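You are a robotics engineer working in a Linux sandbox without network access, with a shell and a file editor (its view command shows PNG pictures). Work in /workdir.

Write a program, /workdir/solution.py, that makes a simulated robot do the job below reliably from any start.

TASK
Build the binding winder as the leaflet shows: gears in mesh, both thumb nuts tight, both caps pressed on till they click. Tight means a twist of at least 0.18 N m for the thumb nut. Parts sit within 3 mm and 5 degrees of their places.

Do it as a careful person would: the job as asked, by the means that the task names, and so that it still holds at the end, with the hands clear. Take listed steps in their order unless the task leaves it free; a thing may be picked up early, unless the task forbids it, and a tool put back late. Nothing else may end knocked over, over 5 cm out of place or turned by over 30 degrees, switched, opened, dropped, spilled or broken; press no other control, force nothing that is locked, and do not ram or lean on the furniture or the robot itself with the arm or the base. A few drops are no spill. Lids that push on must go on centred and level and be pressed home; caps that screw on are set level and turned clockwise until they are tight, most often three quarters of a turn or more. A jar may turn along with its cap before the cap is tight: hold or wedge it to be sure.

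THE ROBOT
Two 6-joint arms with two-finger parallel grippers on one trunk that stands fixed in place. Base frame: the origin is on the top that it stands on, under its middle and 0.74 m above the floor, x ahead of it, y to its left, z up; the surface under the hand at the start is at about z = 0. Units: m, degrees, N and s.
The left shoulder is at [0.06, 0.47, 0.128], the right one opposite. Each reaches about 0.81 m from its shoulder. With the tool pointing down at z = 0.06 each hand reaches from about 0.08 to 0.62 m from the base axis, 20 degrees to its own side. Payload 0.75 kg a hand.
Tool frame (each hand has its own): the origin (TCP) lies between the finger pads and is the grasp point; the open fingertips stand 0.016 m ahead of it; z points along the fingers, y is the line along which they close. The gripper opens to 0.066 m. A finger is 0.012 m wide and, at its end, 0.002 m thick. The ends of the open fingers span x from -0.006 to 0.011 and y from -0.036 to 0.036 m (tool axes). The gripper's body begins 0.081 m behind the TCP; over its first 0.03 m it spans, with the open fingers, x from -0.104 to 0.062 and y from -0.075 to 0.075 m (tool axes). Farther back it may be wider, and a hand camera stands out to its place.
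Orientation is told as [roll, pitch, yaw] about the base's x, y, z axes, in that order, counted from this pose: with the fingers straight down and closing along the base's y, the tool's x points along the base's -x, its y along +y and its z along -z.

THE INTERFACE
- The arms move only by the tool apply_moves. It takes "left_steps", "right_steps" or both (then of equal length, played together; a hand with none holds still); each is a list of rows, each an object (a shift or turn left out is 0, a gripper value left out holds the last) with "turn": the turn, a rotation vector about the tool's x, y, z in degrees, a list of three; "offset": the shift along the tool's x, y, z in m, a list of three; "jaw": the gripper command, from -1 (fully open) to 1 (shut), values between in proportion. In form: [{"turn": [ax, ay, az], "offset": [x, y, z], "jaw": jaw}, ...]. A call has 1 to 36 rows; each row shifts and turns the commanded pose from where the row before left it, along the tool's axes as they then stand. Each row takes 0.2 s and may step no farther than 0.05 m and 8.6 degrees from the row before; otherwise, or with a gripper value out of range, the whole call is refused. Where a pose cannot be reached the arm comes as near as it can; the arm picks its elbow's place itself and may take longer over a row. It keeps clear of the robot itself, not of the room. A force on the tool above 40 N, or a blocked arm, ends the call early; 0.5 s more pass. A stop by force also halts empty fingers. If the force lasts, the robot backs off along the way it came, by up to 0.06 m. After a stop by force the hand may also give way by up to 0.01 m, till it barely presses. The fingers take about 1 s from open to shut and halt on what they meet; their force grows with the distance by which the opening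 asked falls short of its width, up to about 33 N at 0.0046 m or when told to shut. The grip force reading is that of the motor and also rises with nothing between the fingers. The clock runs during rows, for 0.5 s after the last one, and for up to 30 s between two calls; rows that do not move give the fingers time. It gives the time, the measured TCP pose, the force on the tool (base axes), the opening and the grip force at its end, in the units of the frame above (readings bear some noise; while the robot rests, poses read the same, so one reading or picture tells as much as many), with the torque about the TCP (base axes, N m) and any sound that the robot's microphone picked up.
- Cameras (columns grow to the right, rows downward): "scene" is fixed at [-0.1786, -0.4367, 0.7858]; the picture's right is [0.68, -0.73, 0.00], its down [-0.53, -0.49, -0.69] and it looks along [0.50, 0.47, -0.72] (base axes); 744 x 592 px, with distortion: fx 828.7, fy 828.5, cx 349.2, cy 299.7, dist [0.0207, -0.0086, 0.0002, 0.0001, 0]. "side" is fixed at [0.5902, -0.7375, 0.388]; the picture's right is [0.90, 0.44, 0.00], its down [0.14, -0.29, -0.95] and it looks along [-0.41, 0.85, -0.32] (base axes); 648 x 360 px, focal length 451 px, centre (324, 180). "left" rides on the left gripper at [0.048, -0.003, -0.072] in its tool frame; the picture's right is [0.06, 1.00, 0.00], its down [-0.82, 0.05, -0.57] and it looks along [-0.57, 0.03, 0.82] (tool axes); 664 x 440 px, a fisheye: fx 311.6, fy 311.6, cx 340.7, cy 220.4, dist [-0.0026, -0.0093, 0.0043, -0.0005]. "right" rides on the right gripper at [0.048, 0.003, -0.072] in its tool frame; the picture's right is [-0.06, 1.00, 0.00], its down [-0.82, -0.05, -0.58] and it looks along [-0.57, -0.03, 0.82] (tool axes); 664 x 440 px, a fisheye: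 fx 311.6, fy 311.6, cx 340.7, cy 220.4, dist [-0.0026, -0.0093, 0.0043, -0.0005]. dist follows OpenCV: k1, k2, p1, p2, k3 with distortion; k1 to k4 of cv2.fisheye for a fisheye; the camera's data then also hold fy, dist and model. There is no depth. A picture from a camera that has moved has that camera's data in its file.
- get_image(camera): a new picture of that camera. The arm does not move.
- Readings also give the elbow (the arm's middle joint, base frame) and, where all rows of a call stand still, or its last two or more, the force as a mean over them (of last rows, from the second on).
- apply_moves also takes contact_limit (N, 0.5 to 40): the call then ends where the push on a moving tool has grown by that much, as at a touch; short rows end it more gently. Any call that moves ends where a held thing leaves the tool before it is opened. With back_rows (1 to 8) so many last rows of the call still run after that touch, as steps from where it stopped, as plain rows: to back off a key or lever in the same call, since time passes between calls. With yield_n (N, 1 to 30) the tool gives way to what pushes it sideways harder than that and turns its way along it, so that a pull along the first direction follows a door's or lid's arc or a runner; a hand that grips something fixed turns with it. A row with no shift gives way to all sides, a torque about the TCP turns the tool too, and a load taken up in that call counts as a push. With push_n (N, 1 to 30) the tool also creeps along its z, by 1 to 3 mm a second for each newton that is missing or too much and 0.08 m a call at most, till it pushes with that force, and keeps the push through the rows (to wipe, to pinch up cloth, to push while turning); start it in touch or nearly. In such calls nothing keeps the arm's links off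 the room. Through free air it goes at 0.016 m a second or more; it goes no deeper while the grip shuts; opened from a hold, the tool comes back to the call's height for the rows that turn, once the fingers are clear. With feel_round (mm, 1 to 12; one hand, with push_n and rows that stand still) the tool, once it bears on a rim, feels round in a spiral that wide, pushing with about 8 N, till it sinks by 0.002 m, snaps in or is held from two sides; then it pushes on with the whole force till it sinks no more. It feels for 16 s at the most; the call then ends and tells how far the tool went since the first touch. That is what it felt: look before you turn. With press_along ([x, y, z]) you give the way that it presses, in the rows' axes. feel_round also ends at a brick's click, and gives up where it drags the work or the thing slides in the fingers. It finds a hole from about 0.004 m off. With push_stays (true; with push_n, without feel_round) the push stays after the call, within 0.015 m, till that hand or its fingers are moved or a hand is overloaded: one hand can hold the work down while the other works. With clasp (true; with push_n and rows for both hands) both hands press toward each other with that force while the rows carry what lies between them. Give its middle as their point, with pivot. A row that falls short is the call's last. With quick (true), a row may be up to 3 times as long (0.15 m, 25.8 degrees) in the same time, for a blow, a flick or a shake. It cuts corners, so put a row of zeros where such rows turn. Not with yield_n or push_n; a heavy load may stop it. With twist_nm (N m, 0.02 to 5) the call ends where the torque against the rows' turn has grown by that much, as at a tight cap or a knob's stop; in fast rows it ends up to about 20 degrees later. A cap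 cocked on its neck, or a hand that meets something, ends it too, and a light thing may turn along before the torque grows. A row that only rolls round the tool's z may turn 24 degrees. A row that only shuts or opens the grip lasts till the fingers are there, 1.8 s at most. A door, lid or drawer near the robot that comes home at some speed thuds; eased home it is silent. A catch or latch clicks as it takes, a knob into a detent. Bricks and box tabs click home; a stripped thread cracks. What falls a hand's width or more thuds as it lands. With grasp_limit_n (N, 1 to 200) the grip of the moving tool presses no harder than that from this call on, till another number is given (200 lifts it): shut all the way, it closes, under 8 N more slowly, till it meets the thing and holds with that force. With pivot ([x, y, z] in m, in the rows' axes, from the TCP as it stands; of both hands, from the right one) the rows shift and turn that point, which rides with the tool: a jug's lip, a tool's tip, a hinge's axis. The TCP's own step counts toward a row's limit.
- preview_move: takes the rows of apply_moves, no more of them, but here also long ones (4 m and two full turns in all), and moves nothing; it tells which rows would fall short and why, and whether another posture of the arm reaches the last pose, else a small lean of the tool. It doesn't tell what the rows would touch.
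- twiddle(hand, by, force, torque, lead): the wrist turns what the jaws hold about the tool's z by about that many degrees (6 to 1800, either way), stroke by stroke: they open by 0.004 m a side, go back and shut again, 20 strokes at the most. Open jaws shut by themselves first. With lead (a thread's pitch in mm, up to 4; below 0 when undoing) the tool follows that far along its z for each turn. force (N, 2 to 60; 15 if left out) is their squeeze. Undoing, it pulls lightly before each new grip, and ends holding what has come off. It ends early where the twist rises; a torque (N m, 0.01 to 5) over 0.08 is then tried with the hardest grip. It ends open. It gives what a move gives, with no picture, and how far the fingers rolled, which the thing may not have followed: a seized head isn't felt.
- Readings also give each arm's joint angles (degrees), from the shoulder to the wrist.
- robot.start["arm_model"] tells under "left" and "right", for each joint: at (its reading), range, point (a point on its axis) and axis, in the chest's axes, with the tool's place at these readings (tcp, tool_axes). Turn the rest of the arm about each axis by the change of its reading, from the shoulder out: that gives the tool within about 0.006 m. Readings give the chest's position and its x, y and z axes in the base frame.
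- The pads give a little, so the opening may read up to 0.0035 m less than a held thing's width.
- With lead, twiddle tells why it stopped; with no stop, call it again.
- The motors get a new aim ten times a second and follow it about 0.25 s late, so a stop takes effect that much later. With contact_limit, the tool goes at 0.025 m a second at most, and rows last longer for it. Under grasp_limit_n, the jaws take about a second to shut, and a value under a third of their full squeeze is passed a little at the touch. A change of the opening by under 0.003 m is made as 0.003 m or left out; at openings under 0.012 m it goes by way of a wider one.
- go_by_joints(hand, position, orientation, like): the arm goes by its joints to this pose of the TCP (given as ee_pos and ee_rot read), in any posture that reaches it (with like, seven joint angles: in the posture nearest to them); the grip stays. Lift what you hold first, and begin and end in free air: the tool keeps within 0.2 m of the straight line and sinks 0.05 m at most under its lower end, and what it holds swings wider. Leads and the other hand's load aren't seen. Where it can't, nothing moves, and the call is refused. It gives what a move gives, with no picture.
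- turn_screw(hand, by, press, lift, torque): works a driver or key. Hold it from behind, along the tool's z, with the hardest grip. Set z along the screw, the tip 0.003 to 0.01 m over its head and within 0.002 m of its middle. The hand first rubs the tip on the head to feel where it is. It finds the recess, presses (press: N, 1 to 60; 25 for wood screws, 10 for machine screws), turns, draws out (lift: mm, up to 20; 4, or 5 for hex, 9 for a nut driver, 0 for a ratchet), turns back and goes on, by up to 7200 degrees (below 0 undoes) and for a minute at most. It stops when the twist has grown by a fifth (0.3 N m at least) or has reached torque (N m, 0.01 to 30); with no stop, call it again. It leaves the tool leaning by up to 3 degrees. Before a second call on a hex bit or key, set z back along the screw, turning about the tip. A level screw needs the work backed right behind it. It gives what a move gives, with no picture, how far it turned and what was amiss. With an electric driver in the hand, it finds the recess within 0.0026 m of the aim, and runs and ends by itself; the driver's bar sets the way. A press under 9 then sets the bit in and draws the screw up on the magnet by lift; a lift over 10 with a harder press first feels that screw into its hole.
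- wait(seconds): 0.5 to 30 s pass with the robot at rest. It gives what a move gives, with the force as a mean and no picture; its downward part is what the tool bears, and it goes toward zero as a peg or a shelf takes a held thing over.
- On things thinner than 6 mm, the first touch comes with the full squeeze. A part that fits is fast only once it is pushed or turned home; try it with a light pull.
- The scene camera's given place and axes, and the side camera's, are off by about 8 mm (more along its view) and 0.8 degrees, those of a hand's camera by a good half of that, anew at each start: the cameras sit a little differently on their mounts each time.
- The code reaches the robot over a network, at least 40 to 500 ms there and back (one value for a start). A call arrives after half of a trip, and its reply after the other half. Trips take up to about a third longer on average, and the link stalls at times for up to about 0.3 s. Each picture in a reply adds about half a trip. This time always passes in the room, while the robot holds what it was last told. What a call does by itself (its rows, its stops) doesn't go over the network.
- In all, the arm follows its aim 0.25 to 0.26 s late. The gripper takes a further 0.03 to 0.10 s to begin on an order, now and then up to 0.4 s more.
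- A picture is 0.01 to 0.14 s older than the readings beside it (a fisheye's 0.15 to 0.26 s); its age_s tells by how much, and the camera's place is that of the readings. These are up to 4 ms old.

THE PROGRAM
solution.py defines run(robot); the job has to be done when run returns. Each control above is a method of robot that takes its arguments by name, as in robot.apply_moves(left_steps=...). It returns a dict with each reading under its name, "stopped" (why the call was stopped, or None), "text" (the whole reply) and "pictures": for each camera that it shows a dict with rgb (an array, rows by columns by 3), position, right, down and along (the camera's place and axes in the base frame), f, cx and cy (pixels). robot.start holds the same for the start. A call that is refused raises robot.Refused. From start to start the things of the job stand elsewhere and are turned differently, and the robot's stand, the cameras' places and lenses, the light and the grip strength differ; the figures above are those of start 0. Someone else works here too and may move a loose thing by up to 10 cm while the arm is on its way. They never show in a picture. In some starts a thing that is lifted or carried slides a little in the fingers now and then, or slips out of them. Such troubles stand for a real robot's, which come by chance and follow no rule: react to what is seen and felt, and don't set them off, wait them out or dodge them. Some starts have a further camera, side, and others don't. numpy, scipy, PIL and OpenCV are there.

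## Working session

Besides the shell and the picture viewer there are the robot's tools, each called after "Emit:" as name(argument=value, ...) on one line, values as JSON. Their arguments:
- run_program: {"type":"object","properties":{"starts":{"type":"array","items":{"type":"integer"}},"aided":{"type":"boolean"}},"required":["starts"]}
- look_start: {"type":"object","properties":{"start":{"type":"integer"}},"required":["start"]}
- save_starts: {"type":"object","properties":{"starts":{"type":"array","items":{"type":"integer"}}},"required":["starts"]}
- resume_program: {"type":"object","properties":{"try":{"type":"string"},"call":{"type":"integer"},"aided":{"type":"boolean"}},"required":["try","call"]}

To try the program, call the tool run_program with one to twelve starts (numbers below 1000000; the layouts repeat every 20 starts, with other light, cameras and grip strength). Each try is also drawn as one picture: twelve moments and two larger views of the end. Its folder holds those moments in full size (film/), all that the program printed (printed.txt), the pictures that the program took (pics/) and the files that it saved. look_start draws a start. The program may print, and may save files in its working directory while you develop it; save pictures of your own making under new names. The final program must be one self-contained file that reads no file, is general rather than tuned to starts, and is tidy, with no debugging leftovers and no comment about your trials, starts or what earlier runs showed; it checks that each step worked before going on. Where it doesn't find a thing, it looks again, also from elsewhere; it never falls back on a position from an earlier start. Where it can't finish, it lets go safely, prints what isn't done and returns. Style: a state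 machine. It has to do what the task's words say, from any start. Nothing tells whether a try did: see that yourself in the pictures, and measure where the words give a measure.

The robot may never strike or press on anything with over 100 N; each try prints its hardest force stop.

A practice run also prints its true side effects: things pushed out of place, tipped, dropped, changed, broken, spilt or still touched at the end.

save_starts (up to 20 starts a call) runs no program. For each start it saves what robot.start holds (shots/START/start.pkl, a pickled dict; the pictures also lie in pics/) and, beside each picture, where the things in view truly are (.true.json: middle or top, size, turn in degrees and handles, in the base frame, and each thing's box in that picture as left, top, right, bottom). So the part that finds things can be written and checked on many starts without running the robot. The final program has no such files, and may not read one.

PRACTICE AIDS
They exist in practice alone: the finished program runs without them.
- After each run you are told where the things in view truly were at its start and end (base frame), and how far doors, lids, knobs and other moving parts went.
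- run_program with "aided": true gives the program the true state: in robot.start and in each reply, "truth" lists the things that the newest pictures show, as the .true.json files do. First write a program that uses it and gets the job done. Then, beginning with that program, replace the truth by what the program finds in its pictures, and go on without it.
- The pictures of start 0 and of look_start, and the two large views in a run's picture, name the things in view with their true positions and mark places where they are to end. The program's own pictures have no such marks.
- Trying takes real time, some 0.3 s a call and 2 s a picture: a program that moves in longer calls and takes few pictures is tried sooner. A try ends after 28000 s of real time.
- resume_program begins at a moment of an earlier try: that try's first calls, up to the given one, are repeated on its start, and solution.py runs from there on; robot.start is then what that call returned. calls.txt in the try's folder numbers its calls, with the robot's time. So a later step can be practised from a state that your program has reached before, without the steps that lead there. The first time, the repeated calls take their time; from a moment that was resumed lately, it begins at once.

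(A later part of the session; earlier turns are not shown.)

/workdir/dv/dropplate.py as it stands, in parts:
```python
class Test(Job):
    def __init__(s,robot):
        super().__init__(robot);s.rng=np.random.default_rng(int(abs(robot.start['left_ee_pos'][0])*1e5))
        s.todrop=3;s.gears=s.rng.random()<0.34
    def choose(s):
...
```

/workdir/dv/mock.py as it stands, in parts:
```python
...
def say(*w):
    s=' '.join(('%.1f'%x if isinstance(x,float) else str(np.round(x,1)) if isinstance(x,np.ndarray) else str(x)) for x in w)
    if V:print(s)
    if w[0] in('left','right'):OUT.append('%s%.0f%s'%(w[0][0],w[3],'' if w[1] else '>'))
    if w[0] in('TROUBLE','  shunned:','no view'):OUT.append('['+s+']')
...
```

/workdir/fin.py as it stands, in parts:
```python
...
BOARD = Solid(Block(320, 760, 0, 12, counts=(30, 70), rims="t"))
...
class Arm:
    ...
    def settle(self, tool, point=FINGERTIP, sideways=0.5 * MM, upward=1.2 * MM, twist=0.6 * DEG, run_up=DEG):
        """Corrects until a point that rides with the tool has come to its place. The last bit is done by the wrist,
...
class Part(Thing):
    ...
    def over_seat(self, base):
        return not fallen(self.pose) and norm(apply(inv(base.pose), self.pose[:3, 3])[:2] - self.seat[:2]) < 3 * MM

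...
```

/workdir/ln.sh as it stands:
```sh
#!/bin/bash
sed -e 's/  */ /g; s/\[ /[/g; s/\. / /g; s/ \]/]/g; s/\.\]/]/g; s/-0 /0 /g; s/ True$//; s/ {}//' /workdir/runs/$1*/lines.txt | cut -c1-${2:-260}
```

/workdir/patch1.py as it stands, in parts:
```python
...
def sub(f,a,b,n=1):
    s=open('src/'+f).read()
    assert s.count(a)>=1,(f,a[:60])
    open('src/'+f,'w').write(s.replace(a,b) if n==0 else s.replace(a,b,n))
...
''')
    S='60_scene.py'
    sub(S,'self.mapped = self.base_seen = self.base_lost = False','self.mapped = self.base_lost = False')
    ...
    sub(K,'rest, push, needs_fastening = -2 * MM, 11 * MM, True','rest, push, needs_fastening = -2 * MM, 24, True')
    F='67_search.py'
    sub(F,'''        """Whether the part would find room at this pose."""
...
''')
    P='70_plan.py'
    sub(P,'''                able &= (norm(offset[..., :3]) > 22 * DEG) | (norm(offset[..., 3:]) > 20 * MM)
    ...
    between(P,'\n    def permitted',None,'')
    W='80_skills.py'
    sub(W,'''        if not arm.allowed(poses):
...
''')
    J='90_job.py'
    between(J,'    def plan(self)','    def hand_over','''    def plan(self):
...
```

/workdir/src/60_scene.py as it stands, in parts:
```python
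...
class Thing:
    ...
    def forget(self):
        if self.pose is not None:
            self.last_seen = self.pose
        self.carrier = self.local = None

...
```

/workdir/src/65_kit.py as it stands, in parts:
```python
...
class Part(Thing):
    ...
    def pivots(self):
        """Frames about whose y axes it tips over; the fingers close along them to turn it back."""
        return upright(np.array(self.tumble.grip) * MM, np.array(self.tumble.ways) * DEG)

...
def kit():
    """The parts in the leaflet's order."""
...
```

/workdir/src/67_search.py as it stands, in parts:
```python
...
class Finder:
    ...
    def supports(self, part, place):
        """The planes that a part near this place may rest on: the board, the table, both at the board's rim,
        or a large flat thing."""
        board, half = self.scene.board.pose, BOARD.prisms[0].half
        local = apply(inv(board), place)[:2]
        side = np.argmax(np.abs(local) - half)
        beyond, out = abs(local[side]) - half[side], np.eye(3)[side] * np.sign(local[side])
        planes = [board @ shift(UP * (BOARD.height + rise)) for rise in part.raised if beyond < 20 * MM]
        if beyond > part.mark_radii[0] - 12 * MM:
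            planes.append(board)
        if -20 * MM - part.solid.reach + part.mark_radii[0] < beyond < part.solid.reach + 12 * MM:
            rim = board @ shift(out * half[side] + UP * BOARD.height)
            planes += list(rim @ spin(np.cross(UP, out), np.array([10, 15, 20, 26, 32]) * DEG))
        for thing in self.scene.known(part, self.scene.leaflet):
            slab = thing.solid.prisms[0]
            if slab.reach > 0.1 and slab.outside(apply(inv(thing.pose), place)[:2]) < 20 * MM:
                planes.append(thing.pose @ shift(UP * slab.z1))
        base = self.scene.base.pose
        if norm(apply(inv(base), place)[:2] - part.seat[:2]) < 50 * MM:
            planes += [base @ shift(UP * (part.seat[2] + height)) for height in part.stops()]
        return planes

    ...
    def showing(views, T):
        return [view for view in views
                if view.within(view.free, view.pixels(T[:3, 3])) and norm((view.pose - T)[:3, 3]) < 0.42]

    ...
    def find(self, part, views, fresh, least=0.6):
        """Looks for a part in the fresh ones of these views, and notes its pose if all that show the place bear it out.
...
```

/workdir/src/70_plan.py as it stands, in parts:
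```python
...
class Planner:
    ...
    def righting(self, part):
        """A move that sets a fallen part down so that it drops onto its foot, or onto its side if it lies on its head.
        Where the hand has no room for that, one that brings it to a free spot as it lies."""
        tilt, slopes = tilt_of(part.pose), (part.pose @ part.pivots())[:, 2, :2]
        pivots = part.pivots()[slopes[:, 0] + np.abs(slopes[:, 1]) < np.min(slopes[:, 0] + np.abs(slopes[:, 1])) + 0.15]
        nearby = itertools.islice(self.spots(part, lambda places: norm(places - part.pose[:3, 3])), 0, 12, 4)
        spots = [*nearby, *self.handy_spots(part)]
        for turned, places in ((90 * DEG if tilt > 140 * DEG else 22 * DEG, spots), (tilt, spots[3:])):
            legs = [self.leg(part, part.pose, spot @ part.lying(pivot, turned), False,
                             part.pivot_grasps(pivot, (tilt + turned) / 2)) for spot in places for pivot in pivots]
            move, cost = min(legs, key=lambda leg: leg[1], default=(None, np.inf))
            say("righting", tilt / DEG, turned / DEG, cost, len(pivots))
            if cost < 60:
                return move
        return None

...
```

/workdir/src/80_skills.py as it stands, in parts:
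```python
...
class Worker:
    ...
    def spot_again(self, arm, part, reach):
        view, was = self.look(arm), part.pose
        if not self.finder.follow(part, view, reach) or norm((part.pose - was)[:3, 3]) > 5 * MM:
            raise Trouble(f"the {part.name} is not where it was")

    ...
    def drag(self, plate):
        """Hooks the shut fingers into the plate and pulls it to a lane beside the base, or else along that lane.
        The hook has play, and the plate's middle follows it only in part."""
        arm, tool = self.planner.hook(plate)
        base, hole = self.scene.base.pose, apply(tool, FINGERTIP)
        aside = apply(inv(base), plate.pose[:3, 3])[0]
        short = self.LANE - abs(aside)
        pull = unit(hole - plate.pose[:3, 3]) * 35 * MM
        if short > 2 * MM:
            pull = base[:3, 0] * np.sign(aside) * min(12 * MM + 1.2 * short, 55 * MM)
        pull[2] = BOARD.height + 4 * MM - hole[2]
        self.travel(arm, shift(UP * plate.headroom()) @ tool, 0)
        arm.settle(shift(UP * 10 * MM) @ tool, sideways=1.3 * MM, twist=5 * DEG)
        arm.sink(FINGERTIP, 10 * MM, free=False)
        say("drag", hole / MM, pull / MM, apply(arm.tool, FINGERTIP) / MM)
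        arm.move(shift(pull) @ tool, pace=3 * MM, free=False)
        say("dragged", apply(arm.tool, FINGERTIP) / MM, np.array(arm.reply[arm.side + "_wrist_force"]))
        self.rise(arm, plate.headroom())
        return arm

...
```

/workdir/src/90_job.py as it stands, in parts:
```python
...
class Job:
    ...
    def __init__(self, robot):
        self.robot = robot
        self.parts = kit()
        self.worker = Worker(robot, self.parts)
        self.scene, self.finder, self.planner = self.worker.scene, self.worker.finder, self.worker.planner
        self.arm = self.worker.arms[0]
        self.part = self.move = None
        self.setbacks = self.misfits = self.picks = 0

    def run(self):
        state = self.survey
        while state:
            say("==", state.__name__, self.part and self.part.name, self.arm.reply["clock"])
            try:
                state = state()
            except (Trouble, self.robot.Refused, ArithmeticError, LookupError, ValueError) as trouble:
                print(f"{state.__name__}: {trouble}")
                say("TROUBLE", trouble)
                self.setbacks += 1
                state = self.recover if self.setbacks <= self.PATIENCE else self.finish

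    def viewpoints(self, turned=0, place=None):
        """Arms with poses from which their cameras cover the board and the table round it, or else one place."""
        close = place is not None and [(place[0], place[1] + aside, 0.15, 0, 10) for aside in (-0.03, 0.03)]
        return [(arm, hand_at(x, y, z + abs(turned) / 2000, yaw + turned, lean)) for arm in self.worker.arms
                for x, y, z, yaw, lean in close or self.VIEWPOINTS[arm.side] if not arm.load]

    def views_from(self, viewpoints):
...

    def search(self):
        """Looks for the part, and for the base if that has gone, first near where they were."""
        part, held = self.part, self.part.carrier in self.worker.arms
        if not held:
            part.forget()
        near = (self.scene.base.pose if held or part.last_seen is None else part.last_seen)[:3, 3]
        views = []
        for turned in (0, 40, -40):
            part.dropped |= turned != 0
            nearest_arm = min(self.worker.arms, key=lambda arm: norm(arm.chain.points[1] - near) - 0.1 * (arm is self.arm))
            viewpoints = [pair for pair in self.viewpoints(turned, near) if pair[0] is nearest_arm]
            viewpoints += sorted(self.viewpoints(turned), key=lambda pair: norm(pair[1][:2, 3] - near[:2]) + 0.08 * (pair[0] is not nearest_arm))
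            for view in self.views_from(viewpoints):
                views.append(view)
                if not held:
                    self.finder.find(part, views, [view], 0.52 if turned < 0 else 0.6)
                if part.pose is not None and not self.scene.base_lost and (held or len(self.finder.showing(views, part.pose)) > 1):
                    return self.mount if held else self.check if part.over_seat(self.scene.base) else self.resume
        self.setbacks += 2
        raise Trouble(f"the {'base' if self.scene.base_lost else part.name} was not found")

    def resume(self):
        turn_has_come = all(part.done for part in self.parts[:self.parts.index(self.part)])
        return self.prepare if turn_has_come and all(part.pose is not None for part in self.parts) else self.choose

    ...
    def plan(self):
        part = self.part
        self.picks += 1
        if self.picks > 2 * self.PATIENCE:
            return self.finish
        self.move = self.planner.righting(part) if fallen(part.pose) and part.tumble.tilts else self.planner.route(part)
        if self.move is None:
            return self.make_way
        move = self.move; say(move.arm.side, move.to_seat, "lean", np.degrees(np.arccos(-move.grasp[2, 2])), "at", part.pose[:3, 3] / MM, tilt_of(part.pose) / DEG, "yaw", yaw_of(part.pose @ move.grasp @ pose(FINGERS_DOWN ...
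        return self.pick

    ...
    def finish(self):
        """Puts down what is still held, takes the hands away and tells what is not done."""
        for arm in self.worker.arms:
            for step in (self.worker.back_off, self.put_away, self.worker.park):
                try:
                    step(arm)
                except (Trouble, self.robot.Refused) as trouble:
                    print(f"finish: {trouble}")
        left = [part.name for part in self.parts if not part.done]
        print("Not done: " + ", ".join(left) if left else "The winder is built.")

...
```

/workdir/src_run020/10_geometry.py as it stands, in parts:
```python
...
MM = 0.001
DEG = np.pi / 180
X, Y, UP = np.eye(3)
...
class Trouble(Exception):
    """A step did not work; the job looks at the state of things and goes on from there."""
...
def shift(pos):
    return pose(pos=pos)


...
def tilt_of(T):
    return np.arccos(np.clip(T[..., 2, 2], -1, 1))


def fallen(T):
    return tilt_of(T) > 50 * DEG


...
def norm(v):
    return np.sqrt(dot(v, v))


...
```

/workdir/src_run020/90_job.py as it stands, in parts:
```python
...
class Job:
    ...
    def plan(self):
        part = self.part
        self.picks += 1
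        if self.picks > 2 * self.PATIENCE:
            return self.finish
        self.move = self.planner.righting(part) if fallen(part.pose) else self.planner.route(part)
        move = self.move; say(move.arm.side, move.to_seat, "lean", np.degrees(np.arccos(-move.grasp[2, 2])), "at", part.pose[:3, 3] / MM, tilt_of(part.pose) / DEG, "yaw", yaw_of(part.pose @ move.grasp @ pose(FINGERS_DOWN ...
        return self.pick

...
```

```bash
cd /workdir && cat > t.py <<'EOF'
from patch1 import sub,between
sub('90_job.py','if fallen(part.pose) and part.tumble.tilts else','if fallen(part.pose) else')
sub('70_plan.py','''        tilt, slopes = tilt_of(part.pose), (part.pose @ part.pivots())[:, 2, :2]
''','''        if not part.tumble.tilts:
            return None
        tilt, slopes = tilt_of(part.pose), (part.pose @ part.pivots())[:, 2, :2]
''')
sub('90_job.py','except (Trouble, self.robot.Refused, ArithmeticError, LookupError, ValueError) as trouble:','except self.mishaps as trouble:')
sub('90_job.py','except (Trouble, self.robot.Refused) as trouble:','except self.mishaps as trouble:')
sub('90_job.py','''        self.robot = robot
        self.parts = kit()
''','''        self.robot = robot
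        self.mishaps = Trouble, robot.Refused, ArithmeticError, LookupError, ValueError
        self.parts = kit()
''')
sub('90_job.py','''                say("TROUBLE", trouble)
''','''                say("TROUBLE", trouble, "" if isinstance(trouble, Trouble) else traceback.format_exc())
''')
s=open('dv/dropplate.py').read()
s=s.replace("s.gears=s.rng.random()<0.34","s.gears=s.rng.random()<0.34;s.todrop=2")
open('dv/dropplate.py','w').write(s)
EOF
python3 t.py; cp dv/mock.py t.py; python3 t.py "range(0,20,5)" | tail -4;  ./build.sh dv/rec.py dv/dbg.py dv/dropplate.py
```

```text
The winder is built.
10 l15 l0 l0 l0 r0 l0 l0 r15 r15 l0 clock 765 calls 391 cpu 4
The winder is built.
15 r0 l0 l15 l10 r15 l0 l0 r0 r0 l0 clock 780 calls 393 cpu 4
2444 solution.py
```

Emit:
run_program(starts=[65,62,63], aided=true)

```text
start 65: the program ran to its end; ended at 573 s after 199 calls; force stops 0; side effects: none; picture: runs/026_start65/film.png
truly, at the start (base frame, m): large gear middle [0.167, -0.115, 0.034], turned 6.0 degrees; small gear middle [0.158, 0.185, 0.031], turned -145.0 degrees; middle gear middle [0.164, 0.028, 0.017], turned -124.0 degrees; bridge plate middle [0.445, 0.05, 0.028], turned -90.0 degrees; crank middle [0.385, -0.242, 0.032], turned 139.0 degrees; binding reel middle [0.461, 0.399, 0.024], turned -159.0 degrees; thumb nut middle [0.368, 0.247, 0.02], turned 78.0 degrees; thumb nut middle [0.438, -0.134, 0.02], turned 50.0 degrees; crank cap middle [0.391, -0.15, 0.019], turned -123.0 degrees; reel cap middle [0.444, 0.251, 0.019], turned 7.0 degrees; winder base middle [0.305, 0.05, 0.041], turned -90.0 degrees; grey project board middle [0.35, 0.05, 0.012], turned -90.0 degrees; turned star flag middle [0.395, -0.394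, 0.001], its own corners [[0.422, -0.432, 0.001], [0.421, -0.356, 0.001], [0.322, -0.394, 0.0], [0.322, -0.394, 0.0]], 100% lying open; turned holly flag middle [0.267, -0.396, 0.001], its own corners [[0.291, -0.435, 0.001], [0.294, -0.36, 0.001], [0.194, -0.393, 0.0], [0.194, -0.393, 0.0]], 100% lying open; winder leaflet middle [0.631, 0.053, 0.133], turned -90.0 degrees; turned deer flag middle [0.394, -0.505, 0.001], its own corners [[0.42, -0.543, 0.001], [0.42, -0.467, 0.001], [0.32, -0.505, 0.001], [0.32, -0.505, 0.001]], 100% lying open
truly, at the end (base frame, m): large gear middle [0.305, -0.002, 0.056], turned 0.0 degrees; small gear middle [0.305, 0.101, 0.061], turned -116.0 degrees; middle gear middle [0.305, 0.059, 0.041], turned 157.0 degrees; bridge plate middle [0.306, 0.05, 0.056], turned -90.0 degrees; crank middle [0.385, -0.242, 0.032], turned 139.0 degrees; binding reel middle [0.461, 0.399, 0.024], turned -159.0 degrees; thumb nut middle [0.368, 0.247, 0.02], turned 78.0 degrees; thumb nut middle [0.438, -0.134, 0.02], turned 50.0 degrees; crank cap middle [0.391, -0.15, 0.019], turned -123.0 degrees; reel cap middle [0.444, 0.251, 0.019], turned 7.0 degrees; turned star flag middle [0.395, -0.394, 0.001], its own corners [[0.422, -0.432, 0.001], [0.421, -0.356, 0.001], [0.322, -0.394, 0.0], [0.322, -0.394, 0.0]], 100% lying open; turned holly flag middle [0.267, -0.396, 0.001], its own corners [[0.291, -0.435, 0.001], [0.294, -0.36, 0.001], [0.194, -0.393, 0.0], [0.194, -0.393, 0.0]], 100% lying open; turned deer flag middle [0.394, -0.505, 0.001], its own corners [[0.42, -0.543, 0.001], [0.42, -0.467, 0.001], [0.32, -0.505, 0.001], [0.32, -0.505, 0.001]], 100% lying open; turned forest flag middle [0.259, -0.521, 0.001], its own corners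 [[0.272, -0.564, 0.001], [0.296, -0.493, 0.001], [0.189, -0.499, 0.0], [0.189, -0.499, 0.0]], 100% lying open; winder base middle [0.305, 0.05, 0.041], turned -90.0 degrees; grey project board middle [0.35, 0.05, 0.012], turned -90.0 degrees
mount: test drop
mount: test drop
Not done: thumb nut, thumb nut, reel, crank, crank cap, reel cap
calls {'apply_moves': (142, 887), 'get_image': (51, 123), 'wait': (6, 11)} cpu 180

start 62: the program ran to its end; ended at 1495 s after 308 calls; force stops 0; side effects: none; picture: runs/026_start62/film.png
truly, at the start (base frame, m): large gear middle [0.278, -0.224, 0.038], turned -80.0 degrees; small gear middle [0.21, 0.418, 0.043], turned 127.0 degrees; middle gear middle [0.171, 0.327, 0.018], turned 175.0 degrees; bridge plate middle [0.445, 0.05, 0.028], turned -90.0 degrees; crank middle [0.379, -0.31, 0.032], turned -147.0 degrees; binding reel middle [0.346, 0.314, 0.024], turned 21.0 degrees; thumb nut middle [0.396, 0.183, 0.02], turned 164.0 degrees; thumb nut middle [0.405, -0.145, 0.02], turned 167.0 degrees; crank cap middle [0.497, -0.136, 0.019], turned 1.0 degrees; reel cap middle [0.467, 0.264, 0.019], turned -105.0 degrees; winder base middle [0.305, 0.05, 0.041], turned -90.0 degrees; grey project board middle [0.35, 0.05, 0.012], turned -90.0 degrees; turned star flag middle [0.395, -0.394, 0.001], its own corners [[0.422, -0.432, 0.001], [0.42, -0.356, 0.001], [0.322, -0.394, 0.0], [0.322, -0.394, 0.0]], 100% lying open; turned holly flag middle [0.267, -0.396, 0.001], its own corners [[0.291, -0.435, 0.001], [0.294, -0.36, 0.001], [0.193, -0.393, 0.0], [0.193, -0.393, 0.0]], 100% lying open; winder leaflet middle [0.625, 0.05, 0.133], turned -90.0 degrees
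truly, at the end (base frame, m): large gear middle [0.305, -0.002, 0.056], turned -91.0 degrees; small gear middle [0.305, 0.101, 0.061], turned 87.0 degrees; middle gear middle [0.305, 0.058, 0.041], turned -133.0 degrees; bridge plate middle [0.305, 0.051, 0.056], turned -90.0 degrees; crank middle [0.379, -0.31, 0.032], turned -146.0 degrees; binding reel middle [0.346, 0.314, 0.024], turned 21.0 degrees; thumb nut middle [0.425, 0.18, 0.02], turned 159.0 degrees; thumb nut middle [0.405, -0.145, 0.02], turned 167.0 degrees; crank cap middle [0.497, -0.136, 0.019], turned 1.0 degrees; reel cap middle [0.467, 0.264, 0.019], turned -105.0 degrees; turned star flag middle [0.395, -0.394, 0.001], its own corners [[0.422, -0.432, 0.001], [0.42, -0.356, 0.001], [0.322, -0.394, 0.0], [0.322, -0.394, 0.0]], 100% lying open; turned holly flag middle [0.267, -0.396, 0.001], its own corners [[0.291, -0.435, 0.001], [0.294, -0.36, 0.001], [0.193, -0.393, 0.0], [0.193, -0.393, 0.0]], 100% lying open; turned deer flag middle [0.394, -0.505, 0.001], its own corners [[0.42, -0.543, 0.001], [0.42, -0.467, 0.001], [0.32, -0.505, 0.001], [0.32, -0.505, 0.001]], 100% lying open; turned forest flag middle [0.259, -0.521, 0.001], its own corners [[0.272, -0.565, 0.001], [0.295, -0.493, 0.001], [0.189, -0.5, 0.0], [0.189, -0.5, 0.0]], 100% lying open; winder base middle [0.305, 0.05, 0.041], turned -90.0 degrees; grey project board middle [0.35, 0.05, 0.012], turned -90.0 degrees
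pick: the large gear is not where it was
mount: test drop
mount: test drop
mount: the bridge plate does not go down
Not done: thumb nut, thumb nut, reel, crank, crank cap, reel cap
calls {'apply_moves': (219, 1885), 'get_image': (79, 195), 'wait': (10, 18)} cpu 1073

start 63: the program ran to its end; ended at 2308 s after 311 calls; force stops 0; side effects: none; picture: runs/026_start63/film.png
truly, at the start (base frame, m): large gear middle [0.193, -0.187, 0.038], turned 3.0 degrees; small gear middle [0.292, 0.338, 0.043], turned -115.0 degrees; middle gear middle [0.192, 0.119, 0.023], turned 151.0 degrees; bridge plate middle [0.445, 0.05, 0.028], turned -90.0 degrees; crank middle [0.523, -0.225, 0.029], turned -172.0 degrees; binding reel middle [0.41, 0.407, 0.024], turned 32.0 degrees; thumb nut middle [0.375, 0.241, 0.02], turned -16.0 degrees; thumb nut middle [0.377, 0.007, 0.02], turned -95.0 degrees; crank cap middle [0.39, -0.141, 0.019], turned -122.0 degrees; reel cap middle [0.331, 0.234, 0.019], turned -178.0 degrees; winder base middle [0.305, 0.05, 0.041], turned -90.0 degrees; grey project board middle [0.35, 0.05, 0.012], turned -90.0 degrees; turned star flag middle [0.395, -0.394, 0.001], its own corners [[0.422, -0.432, 0.001], [0.42, -0.356, 0.001], [0.322, -0.394, 0.0], [0.322, -0.394, 0.0]], 100% lying open; turned holly flag middle [0.267, -0.396, 0.001], its own corners [[0.291, -0.435, 0.001], [0.294, -0.36, 0.001], [0.193, -0.393, 0.0], [0.193, -0.393, 0.0]], 100% lying open; winder leaflet middle [0.625, 0.05, 0.133], turned -90.0 degrees; turned deer flag middle [0.394, -0.505, 0.001], its own corners [[0.42, -0.543, 0.001], [0.42, -0.467, 0.001], [0.32, -0.505, 0.001], [0.32, -0.505, 0.001]], 100% lying open
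truly, at the end (base frame, m): large gear middle [0.305, -0.002, 0.056], turned 3.0 degrees; small gear middle [0.305, 0.101, 0.061], turned -149.0 degrees; middle gear middle [0.305, 0.059, 0.041], turned 155.0 degrees; bridge plate middle [0.363, 0.05, 0.032], turned -90.0 degrees; crank middle [0.523, -0.225, 0.029], turned -172.0 degrees; binding reel middle [0.41, 0.407, 0.024], turned 32.0 degrees; thumb nut middle [0.375, 0.241, 0.02], turned -16.0 degrees; thumb nut middle [0.38, 0.007, 0.02], turned -93.0 degrees; crank cap middle [0.39, -0.141, 0.019], turned -122.0 degrees; reel cap middle [0.331, 0.234, 0.019], turned -178.0 degrees; winder base middle [0.305, 0.05, 0.041], turned -90.0 degrees; grey project board middle [0.35, 0.05, 0.012], turned -90.0 degrees; turned holly flag middle [0.267, -0.396, 0.001], its own corners [[0.291, -0.435, 0.001], [0.294, -0.36, 0.001], [0.193, -0.393, 0.0], [0.193, -0.393, 0.0]], 100% lying open; winder leaflet middle [0.625, 0.05, 0.133], turned -90.0 degrees; turned star flag middle [0.395, -0.394, 0.001], its own corners [[0.422, -0.432, 0.001], [0.42, -0.356, 0.001], [0.322, -0.394, 0.0], [0.322, -0.394, 0.0]], 100% lying open
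mount: test drop
mount: test drop
CRASH olution.py", line 822, in play
    reply = self.robot.apply_moves(**{f"{self.side}_steps": rows[first:first + 36]}, **limits)
  File "solution.py", line 2406, in g
    if r.get('clock',0)>2300: raise Exception('TOO LONG')
                              ^^^^^^^^^^^^^^^^^^^^^^^^^^^
Exception: TOO LONG

calls {'apply_moves': (216, 2423), 'get_image': (91, 216), 'wait': (4, 6)} cpu 2181
```

```bash
cd /workdir; for s in 63 62; do echo "--- $s"; ./ln.sh 026_start$s 190 | awk '/pick bridge plate/{f=1} f{print}' | grep -E "DROP|FOUND|TROUBLE|drag|lean [0-9]|held|check|seated|gate" | cut -c1-150 | head -34; done
```

```text
--- 63
119 held 0.87 0.83 p1.0 [0 -0.1 0.1] [-0.6 1 -0.5]
120 DROP [366.9 49.8 81.1]
121 TROUBLE test drop 
128 FOUND bridge plate [367.1 50.5 30] 0.0 1.2 truth [([364.0, 49.0, 33.0], 3, -90.0)]
128 left True lean 10.0 at [367.1 50.5 30] 0.0 yaw -88.8 -89.2
136 held 0.87 0.83 p1.0 [2.7 -0.5 0.4] [-0.2 -1.6 0.2]
137 DROP [346.3 52.5 72.6]
138 TROUBLE test drop 
149 FOUND bridge plate [512.7 -51.4 14.3] 42.6 -1.1 truth [([363.0, 50.0, 32.0], 90, -90.0)]
153 drag [493.7 -140.9 26.1] [-7.2 -34 -10.1] [491.7 -141.1 25.5]
154 dragged [484.7 -174.4 13] [11.9 7.4 -1.7]
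168 FOUND bridge plate [512.4 -47.2 12.7] 40.4 1.5 truth [([363.0, 50.0, 32.0], 90, -90.0)]
172 drag [496.1 -137.7 21.2] [-6.2 -34.3 -5.2] [495.4 -138.7 21.4]
173 dragged [487.7 -170.2 13.7] [12 7.6 -2.2]
185 FOUND bridge plate [511.8 -43.1 13.2] 39.6 -179.1 truth [([363.0, 50.0, 32.0], 90, -90.0)]
193 drag [494.7 -133.4 22.2] [-6.5 -34.2 -6.2] [491.5 -136.7 20.2]
194 dragged [486.9 -167.6 15.6] [12.5 7.4 -2]
242 FOUND bridge plate [509.9 113.2 14.5] 41.9 0.4 truth [([363.0, 50.0, 32.0], 90, -90.0)]
245 drag [491.7 113.1 24.2] [-30.9 -0.2 -8.2] [490.3 112.9 25.2]
246 dragged [460.8 114.5 13.8] [9.8 -9.5 -2.5]
279 FOUND bridge plate [510.4 114.1 13.8] 40.7 0.6 truth [([363.0, 50.0, 32.0], 90, -90.0)]
283 drag [492 113.9 23.1] [-31.3 -0.3 -7.1] [490.5 113.1 25.3]
284 dragged [461.3 114.6 14.3] [11.2 -10 -1.7]
289 FOUND bridge plate [510.7 -53 15] 39.5 180.0 truth [([363.0, 50.0, 32.0], 90, -90.0)]
302 drag [492.5 -142.9 25.3] [-6.9 -34.1 -9.3] [490.4 -143 25.9]
303 dragged [484.2 -176.8 14.9] [11.4 8.8 -2.4]
--- 62
143 held 0.90 0.85 p1.0 [-0.4 -0.1 0.1] [0.1 -0.1 -0]
144 DROP [366.8 47.6 71.3]
145 TROUBLE test drop 
178 FOUND bridge plate [368.6 47.3 21.9] 29.3 0.0 truth [([366.0, 51.0, 26.0], 29, -90.0)]
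182 drag [370.1 98.8 24.7] [41.7 -0.3 -8.7] [368.5 100.8 23]
183 dragged [401.9 92.8 18.2] [-12.9 9.7 6.9]
188 FOUND bridge plate [391 42.9 12] 0.0 -2.4 truth [([386.0, 47.0, 16.0], 0, -92.0)]
188 left True lean 0.0 at [391 42.9 12] 0.0 yaw -92.4 -90.5
195 held 0.89 0.85 p1.0 [-0.2 -0.3 0.1] [0.2 -0.6 -0.1]
196 DROP [355.3 46.7 80.2]
197 TROUBLE test drop 
208 FOUND bridge plate [360.3 46.5 26.2] 46.7 -0.2 truth [([359.0, 50.0, 29.0], 46, -90.0)]
211 drag [342.8 16.6 37.3] [43.7 -0.2 -21.3] [342.2 17.1 40.2]
212 dragged [382.8 14 20.2] [-10.2 11.9 4.7]
217 FOUND bridge plate [377.1 43.9 12] 0.0 0.1 truth [([373.0, 48.0, 16.0], 0, -90.0)]
221 drag [377 95.4 15] [31.4 -0.3 1] [376.5 96.3 14.8]
222 dragged [399.9 90.7 16.6] [-10.6 8.3 5.1]
227 FOUND bridge plate [388.2 40.8 12] 0.0 -3.8 truth [([384.0, 45.0, 16.0], 0, -94.0)]
236 drag [384.8 -10.6 15] [17.9 -0.2 1] [385.9 -10.6 19.9]
237 dragged [402.3 -7.3 20.4] [-10.5 -13 -0.8]
242 FOUND bridge plate [388.7 41.3 12] 0.0 -3.7 truth [([384.0, 45.0, 16.0], 0, -93.0)]
245 drag [385.4 -10.1 15] [17.4 -0.2 1] [385.8 -9.8 21.2]
246 dragged [403 -8 20.6] [-11.5 -12.9 -0.3]
251 FOUND bridge plate [388.7 41.2 12] 0.0 -3.6 truth [([384.0, 45.0, 16.0], 0, -93.0)]
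257 drag [385.4 -10.2 15] [17.4 -0.2 1] [384.8 -12.7 17.8]
258 dragged [398.3 -7.6 18] [-10.2 -14.1 0.8]
263 FOUND bridge plate [391.4 41.9 12] 0.0 -2.2 truth [([387.0, 46.0, 16.0], 0, -92.0)]
263 left True lean 0.0 at [391.4 41.9 12] 0.0 yaw -92.2 -90.5
272 held 0.92 0.87 p1.0 [0.2 -0.6 0] [0.4 -0.7 -0.1]
274 held 0.89 0.83 p1.0 [0.1 0.1 0.1] [-0.2 -0.1 -0]
276 held 0.87 0.83 p1.0 [-0.1 0 -0] [0.1 0 -0.1]
280 gate 18.0 [0.2 0.4 -0.1 -0.6 0.6 14.3] PASS
284 seated [-0.2 -0.2 0.1 0.4 0.1 6.3] False
286 held 0.91 0.87 p1.0 [0 -2.7 0.1] [-0.5 0 -0.1]
```

```bash
cd /workdir && cat > t.py <<'EOF'
from patch1 import sub,between
sub('67_search.py','''        planes = [board @ shift(UP * (BOARD.height + rise)) for rise in part.raised if beyond < 20 * MM]
''','''        if isinstance(part, Plate) and beyond > -15 * MM:
            return []
        planes = [board @ shift(UP * (BOARD.height + rise)) for rise in part.raised if beyond < 20 * MM]
''')
sub('67_search.py','''        if -20 * MM - part.solid.reach + part.mark_radii[0] < beyond < part.solid.reach + 12 * MM:
''','''        if -20 * MM - part.solid.reach + part.mark_radii[0] < beyond < part.solid.reach + 12 * MM < 0.1:
''')
sub('67_search.py','''        """The planes that a part near this place may rest on: the board, the table, both at the board's rim,
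        or a large flat thing."""''','''        """The planes that a part near this place may rest on: the board, the table, both at the board's rim,
        or a large flat thing. The plate is not looked for at the rim, whose long edges pass for its own."""''')
sub('80_skills.py','''        arm.settle(shift(UP * 10 * MM) @ tool, sideways=1.3 * MM, twist=5 * DEG)
''','''        self.spot_again(arm, plate, 3 * MM)
        arm.settle(shift(UP * 10 * MM) @ tool, sideways=1.3 * MM, twist=5 * DEG)
''')
EOF
python3 t.py; sed -n 1,22p src/10_geometry.py; cat final.py; python3 final.py fin.py; awk 'length>125{print FILENAME": "FNR": "length": "$0}' fin.py
```

```text
import itertools
import typing

import cv2
import numpy as np
from scipy.spatial.transform import Rotation

MM = 0.001
DEG = np.pi / 180
X, Y, UP = np.eye(3)
FINGERS_DOWN = np.diag([-1.0, 1.0, -1.0])


class Trouble(Exception):
    """A step did not work; the job looks at the state of things and goes on from there."""


class Stopped(Trouble):
    """The robot ended a move early."""


# ---------------------------------------------------------------- geometry
"writes the program without its debugging lines to the file given"
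import glob,sys,re
s=''.join(open(f).read() for f in sorted(glob.glob('/workdir/src/*.py')))
s='\n'.join(l for l in s.split('\n') if 'say(' not in l)
s=re.sub(r'\n{4,}','\n\n\n',s)
s=re.sub(r'\n{3,}(?= )','\n\n',s)
s=re.sub(r'(?<!\n)\n{1,2}(# -{60,})',r'\n\n\n\1',s)
open(sys.argv[1],'w').write(s.rstrip()+'\n')
fin.py: 1206: 145:         fit = max([fit] + [other for other in fits if other.share > fit.share + (0.05 if other.share > 0.7 else 0.1)], key=lambda fit: fit.share)
fin.py: 2227: 145:             viewpoints += sorted(self.viewpoints(turned), key=lambda pair: norm(pair[1][:2, 3] - near[:2]) + 0.08 * (pair[0] is not nearest_arm))
fin.py: 2232: 131:                 if part.pose is not None and not self.scene.base_lost and (held or len(self.finder.showing(views, part.pose)) > 1):
```

```bash
cd /workdir && cat > lint.py <<'EOF'
import ast,sys,re,collections
src=open(sys.argv[1]).read();tree=ast.parse(src)
for f in ast.walk(tree):
    if isinstance(f,ast.FunctionDef):
        st={n.id for n in ast.walk(f) if isinstance(n,ast.Name) and isinstance(n.ctx,ast.Store)}|{a.arg for a in f.args.args}
        ld={n.id for n in ast.walk(f) if isinstance(n,ast.Name) and isinstance(n.ctx,ast.Load)}
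        u=st-ld-{'_','self'}
        if u: print('unused',f.name,f.lineno,u)
words=collections.Counter(re.findall(r'[A-Za-z_]\w*',src))
for n in ast.walk(tree):
    if isinstance(n,(ast.FunctionDef,ast.ClassDef)) and words[n.name]<2 and not n.name.startswith('__'): print('never used',n.name)
    if isinstance(n,ast.Name) and isinstance(n.ctx,ast.Store) and n.id.isupper() and words[n.id]<2: print('const',n.id)
stores={n.attr for n in ast.walk(tree) if isinstance(n,ast.Attribute) and isinstance(n.ctx,ast.Store)}
loads={n.attr for n in ast.walk(tree) if isinstance(n,ast.Attribute) and isinstance(n.ctx,ast.Load)}
print('attrs never read',stores-loads)
import builtins
defined={n.id for n in ast.walk(tree) if isinstance(n,ast.Name) and isinstance(n.ctx,ast.Store)}|{n.name for n in ast.walk(tree) if isinstance(n,(ast.FunctionDef,ast.ClassDef,ast.ExceptHandler))}|{a.arg for a in ast.walk(tree) if isinstance(a,ast.arg)}|{(a.asname or a.name) for n in ast.walk(tree) if isinstance(n,(ast.Import,ast.ImportFrom)) for a in n.names}|set(dir(builtins))
print('undefined',{n.id for n in ast.walk(tree) if isinstance(n,ast.Name)}-defined)
print('attrs never set',{a for a in loads if a in('reply',)}-stores)
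EOF
python3 final.py fin.py; python3 lint.py fin.py; grep -n "say\|#" fin.py | grep -v "# ---" | head -20
```

```text
unused upright_edges 187 {'eye'}
unused yaws 1258 {'base'}
unused offsets 1312 {'gate'}
unused yaws 1348 {'base'}
attrs never read set()
undefined set()
attrs never set set()
23:# Poses are 4 x 4 matrices. Most of these helpers also take stacks of them.
166:# A thing is a stack of upright prisms. Their dimensions are given in mm.
497:        an eye. The pose is drawn towards `centre` as hard as the information matrix `prior` says."""
601:# A finger's edges in the tool's frame, y counted from its pad: two ends, the way out, samples.
```

```bash
cd /workdir && cat > t.py <<'EOF'
from patch1 import sub,between
sub('67_search.py','''        if -20 * MM - part.solid.reach + part.mark_radii[0] < beyond < part.solid.reach + 12 * MM < 0.1:
''','''        at_rim = -20 * MM - part.solid.reach + part.mark_radii[0] < beyond < part.solid.reach + 12 * MM
        if at_rim and not isinstance(part, Plate):
''')
sub('60_scene.py','''        fit = max([fit] + [other for other in fits if other.share > fit.share + (0.05 if other.share > 0.7 else 0.1)], key=lambda fit: fit.share)
''','''        better = [other for other in fits if other.share > fit.share + (0.05 if other.share > 0.7 else 0.1)]
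        fit = max(better, key=lambda fit: fit.share, default=fit)
''')
s=open('src/90_job.py').read()
a=s.index("    def search(self):");b=s.index("    def resume(self):")
s=s[:a]+'''    def search_round(self, near, turned):
        """Viewpoints for a search: first close above a place, then ever farther from it."""
        handy = min(self.worker.arms, key=lambda arm: norm(arm.chain.points[1] - near) - 0.1 * (arm is self.arm))

        def detour(pair):
            return norm(pair[1][:2, 3] - near[:2]) + 0.08 * (pair[0] is not handy)
        close = [pair for pair in self.viewpoints(turned, near) if pair[0] is handy]
        return close + sorted(self.viewpoints(turned), key=detour)

    def search(self):
        """Looks for the part, and for the base if that has gone, first near where they were."""
        part, held = self.part, self.part.carrier in self.worker.arms
        if not held:
            part.forget()
        near = (self.scene.base.pose if held or part.last_seen is None else part.last_seen)[:3, 3]
        views = []
        for turned in (0, 40, -40):
            part.dropped |= turned != 0
            for view in self.views_from(self.search_round(near, turned)):
                views.append(view)
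                if not held:
                    self.finder.find(part, views, [view], 0.52 if turned < 0 else 0.6)
                found = held or part.pose is not None and len(self.finder.showing(views, part.pose)) > 1
                if found and not self.scene.base_lost:
                    return self.mount if held else self.check if part.over_seat(self.scene.base) else self.resume
        self.setbacks += 2
        raise Trouble(f"the {'base' if self.scene.base_lost else part.name} was not found")

'''+s[b:]
open('src/90_job.py','w').write(s)
s=open('src/10_geometry.py').read()
s='''"""Builds the binding winder: three gears, the bridge plate, two thumb nuts, the reel, the crank and two caps.

The hands' cameras find everything by laying models of the parts on the edges in their pictures. The grid of the project
board tells where a camera truly is, which calibrates the soft arms as they work. `Job`, at the end, is the state machine
that goes through the leaflet, checks each step, and recovers when a part has been moved, has slid or has fallen.
"""
'''+s
open('src/10_geometry.py','w').write(s)
EOF
python3 t.py; python3 final.py fin.py; python3 lint.py fin.py | tail -3; awk 'length>125{print FNR": "length}' fin.py; cp dv/mock.py t.py; python3 t.py "range(20)" | grep -c "is built"; ./build.sh dv/rec.py dv/dbg.py; cp -r src src_run027
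```

```text
attrs never read set()
undefined set()
attrs never set set()
20
2438 solution.py
```

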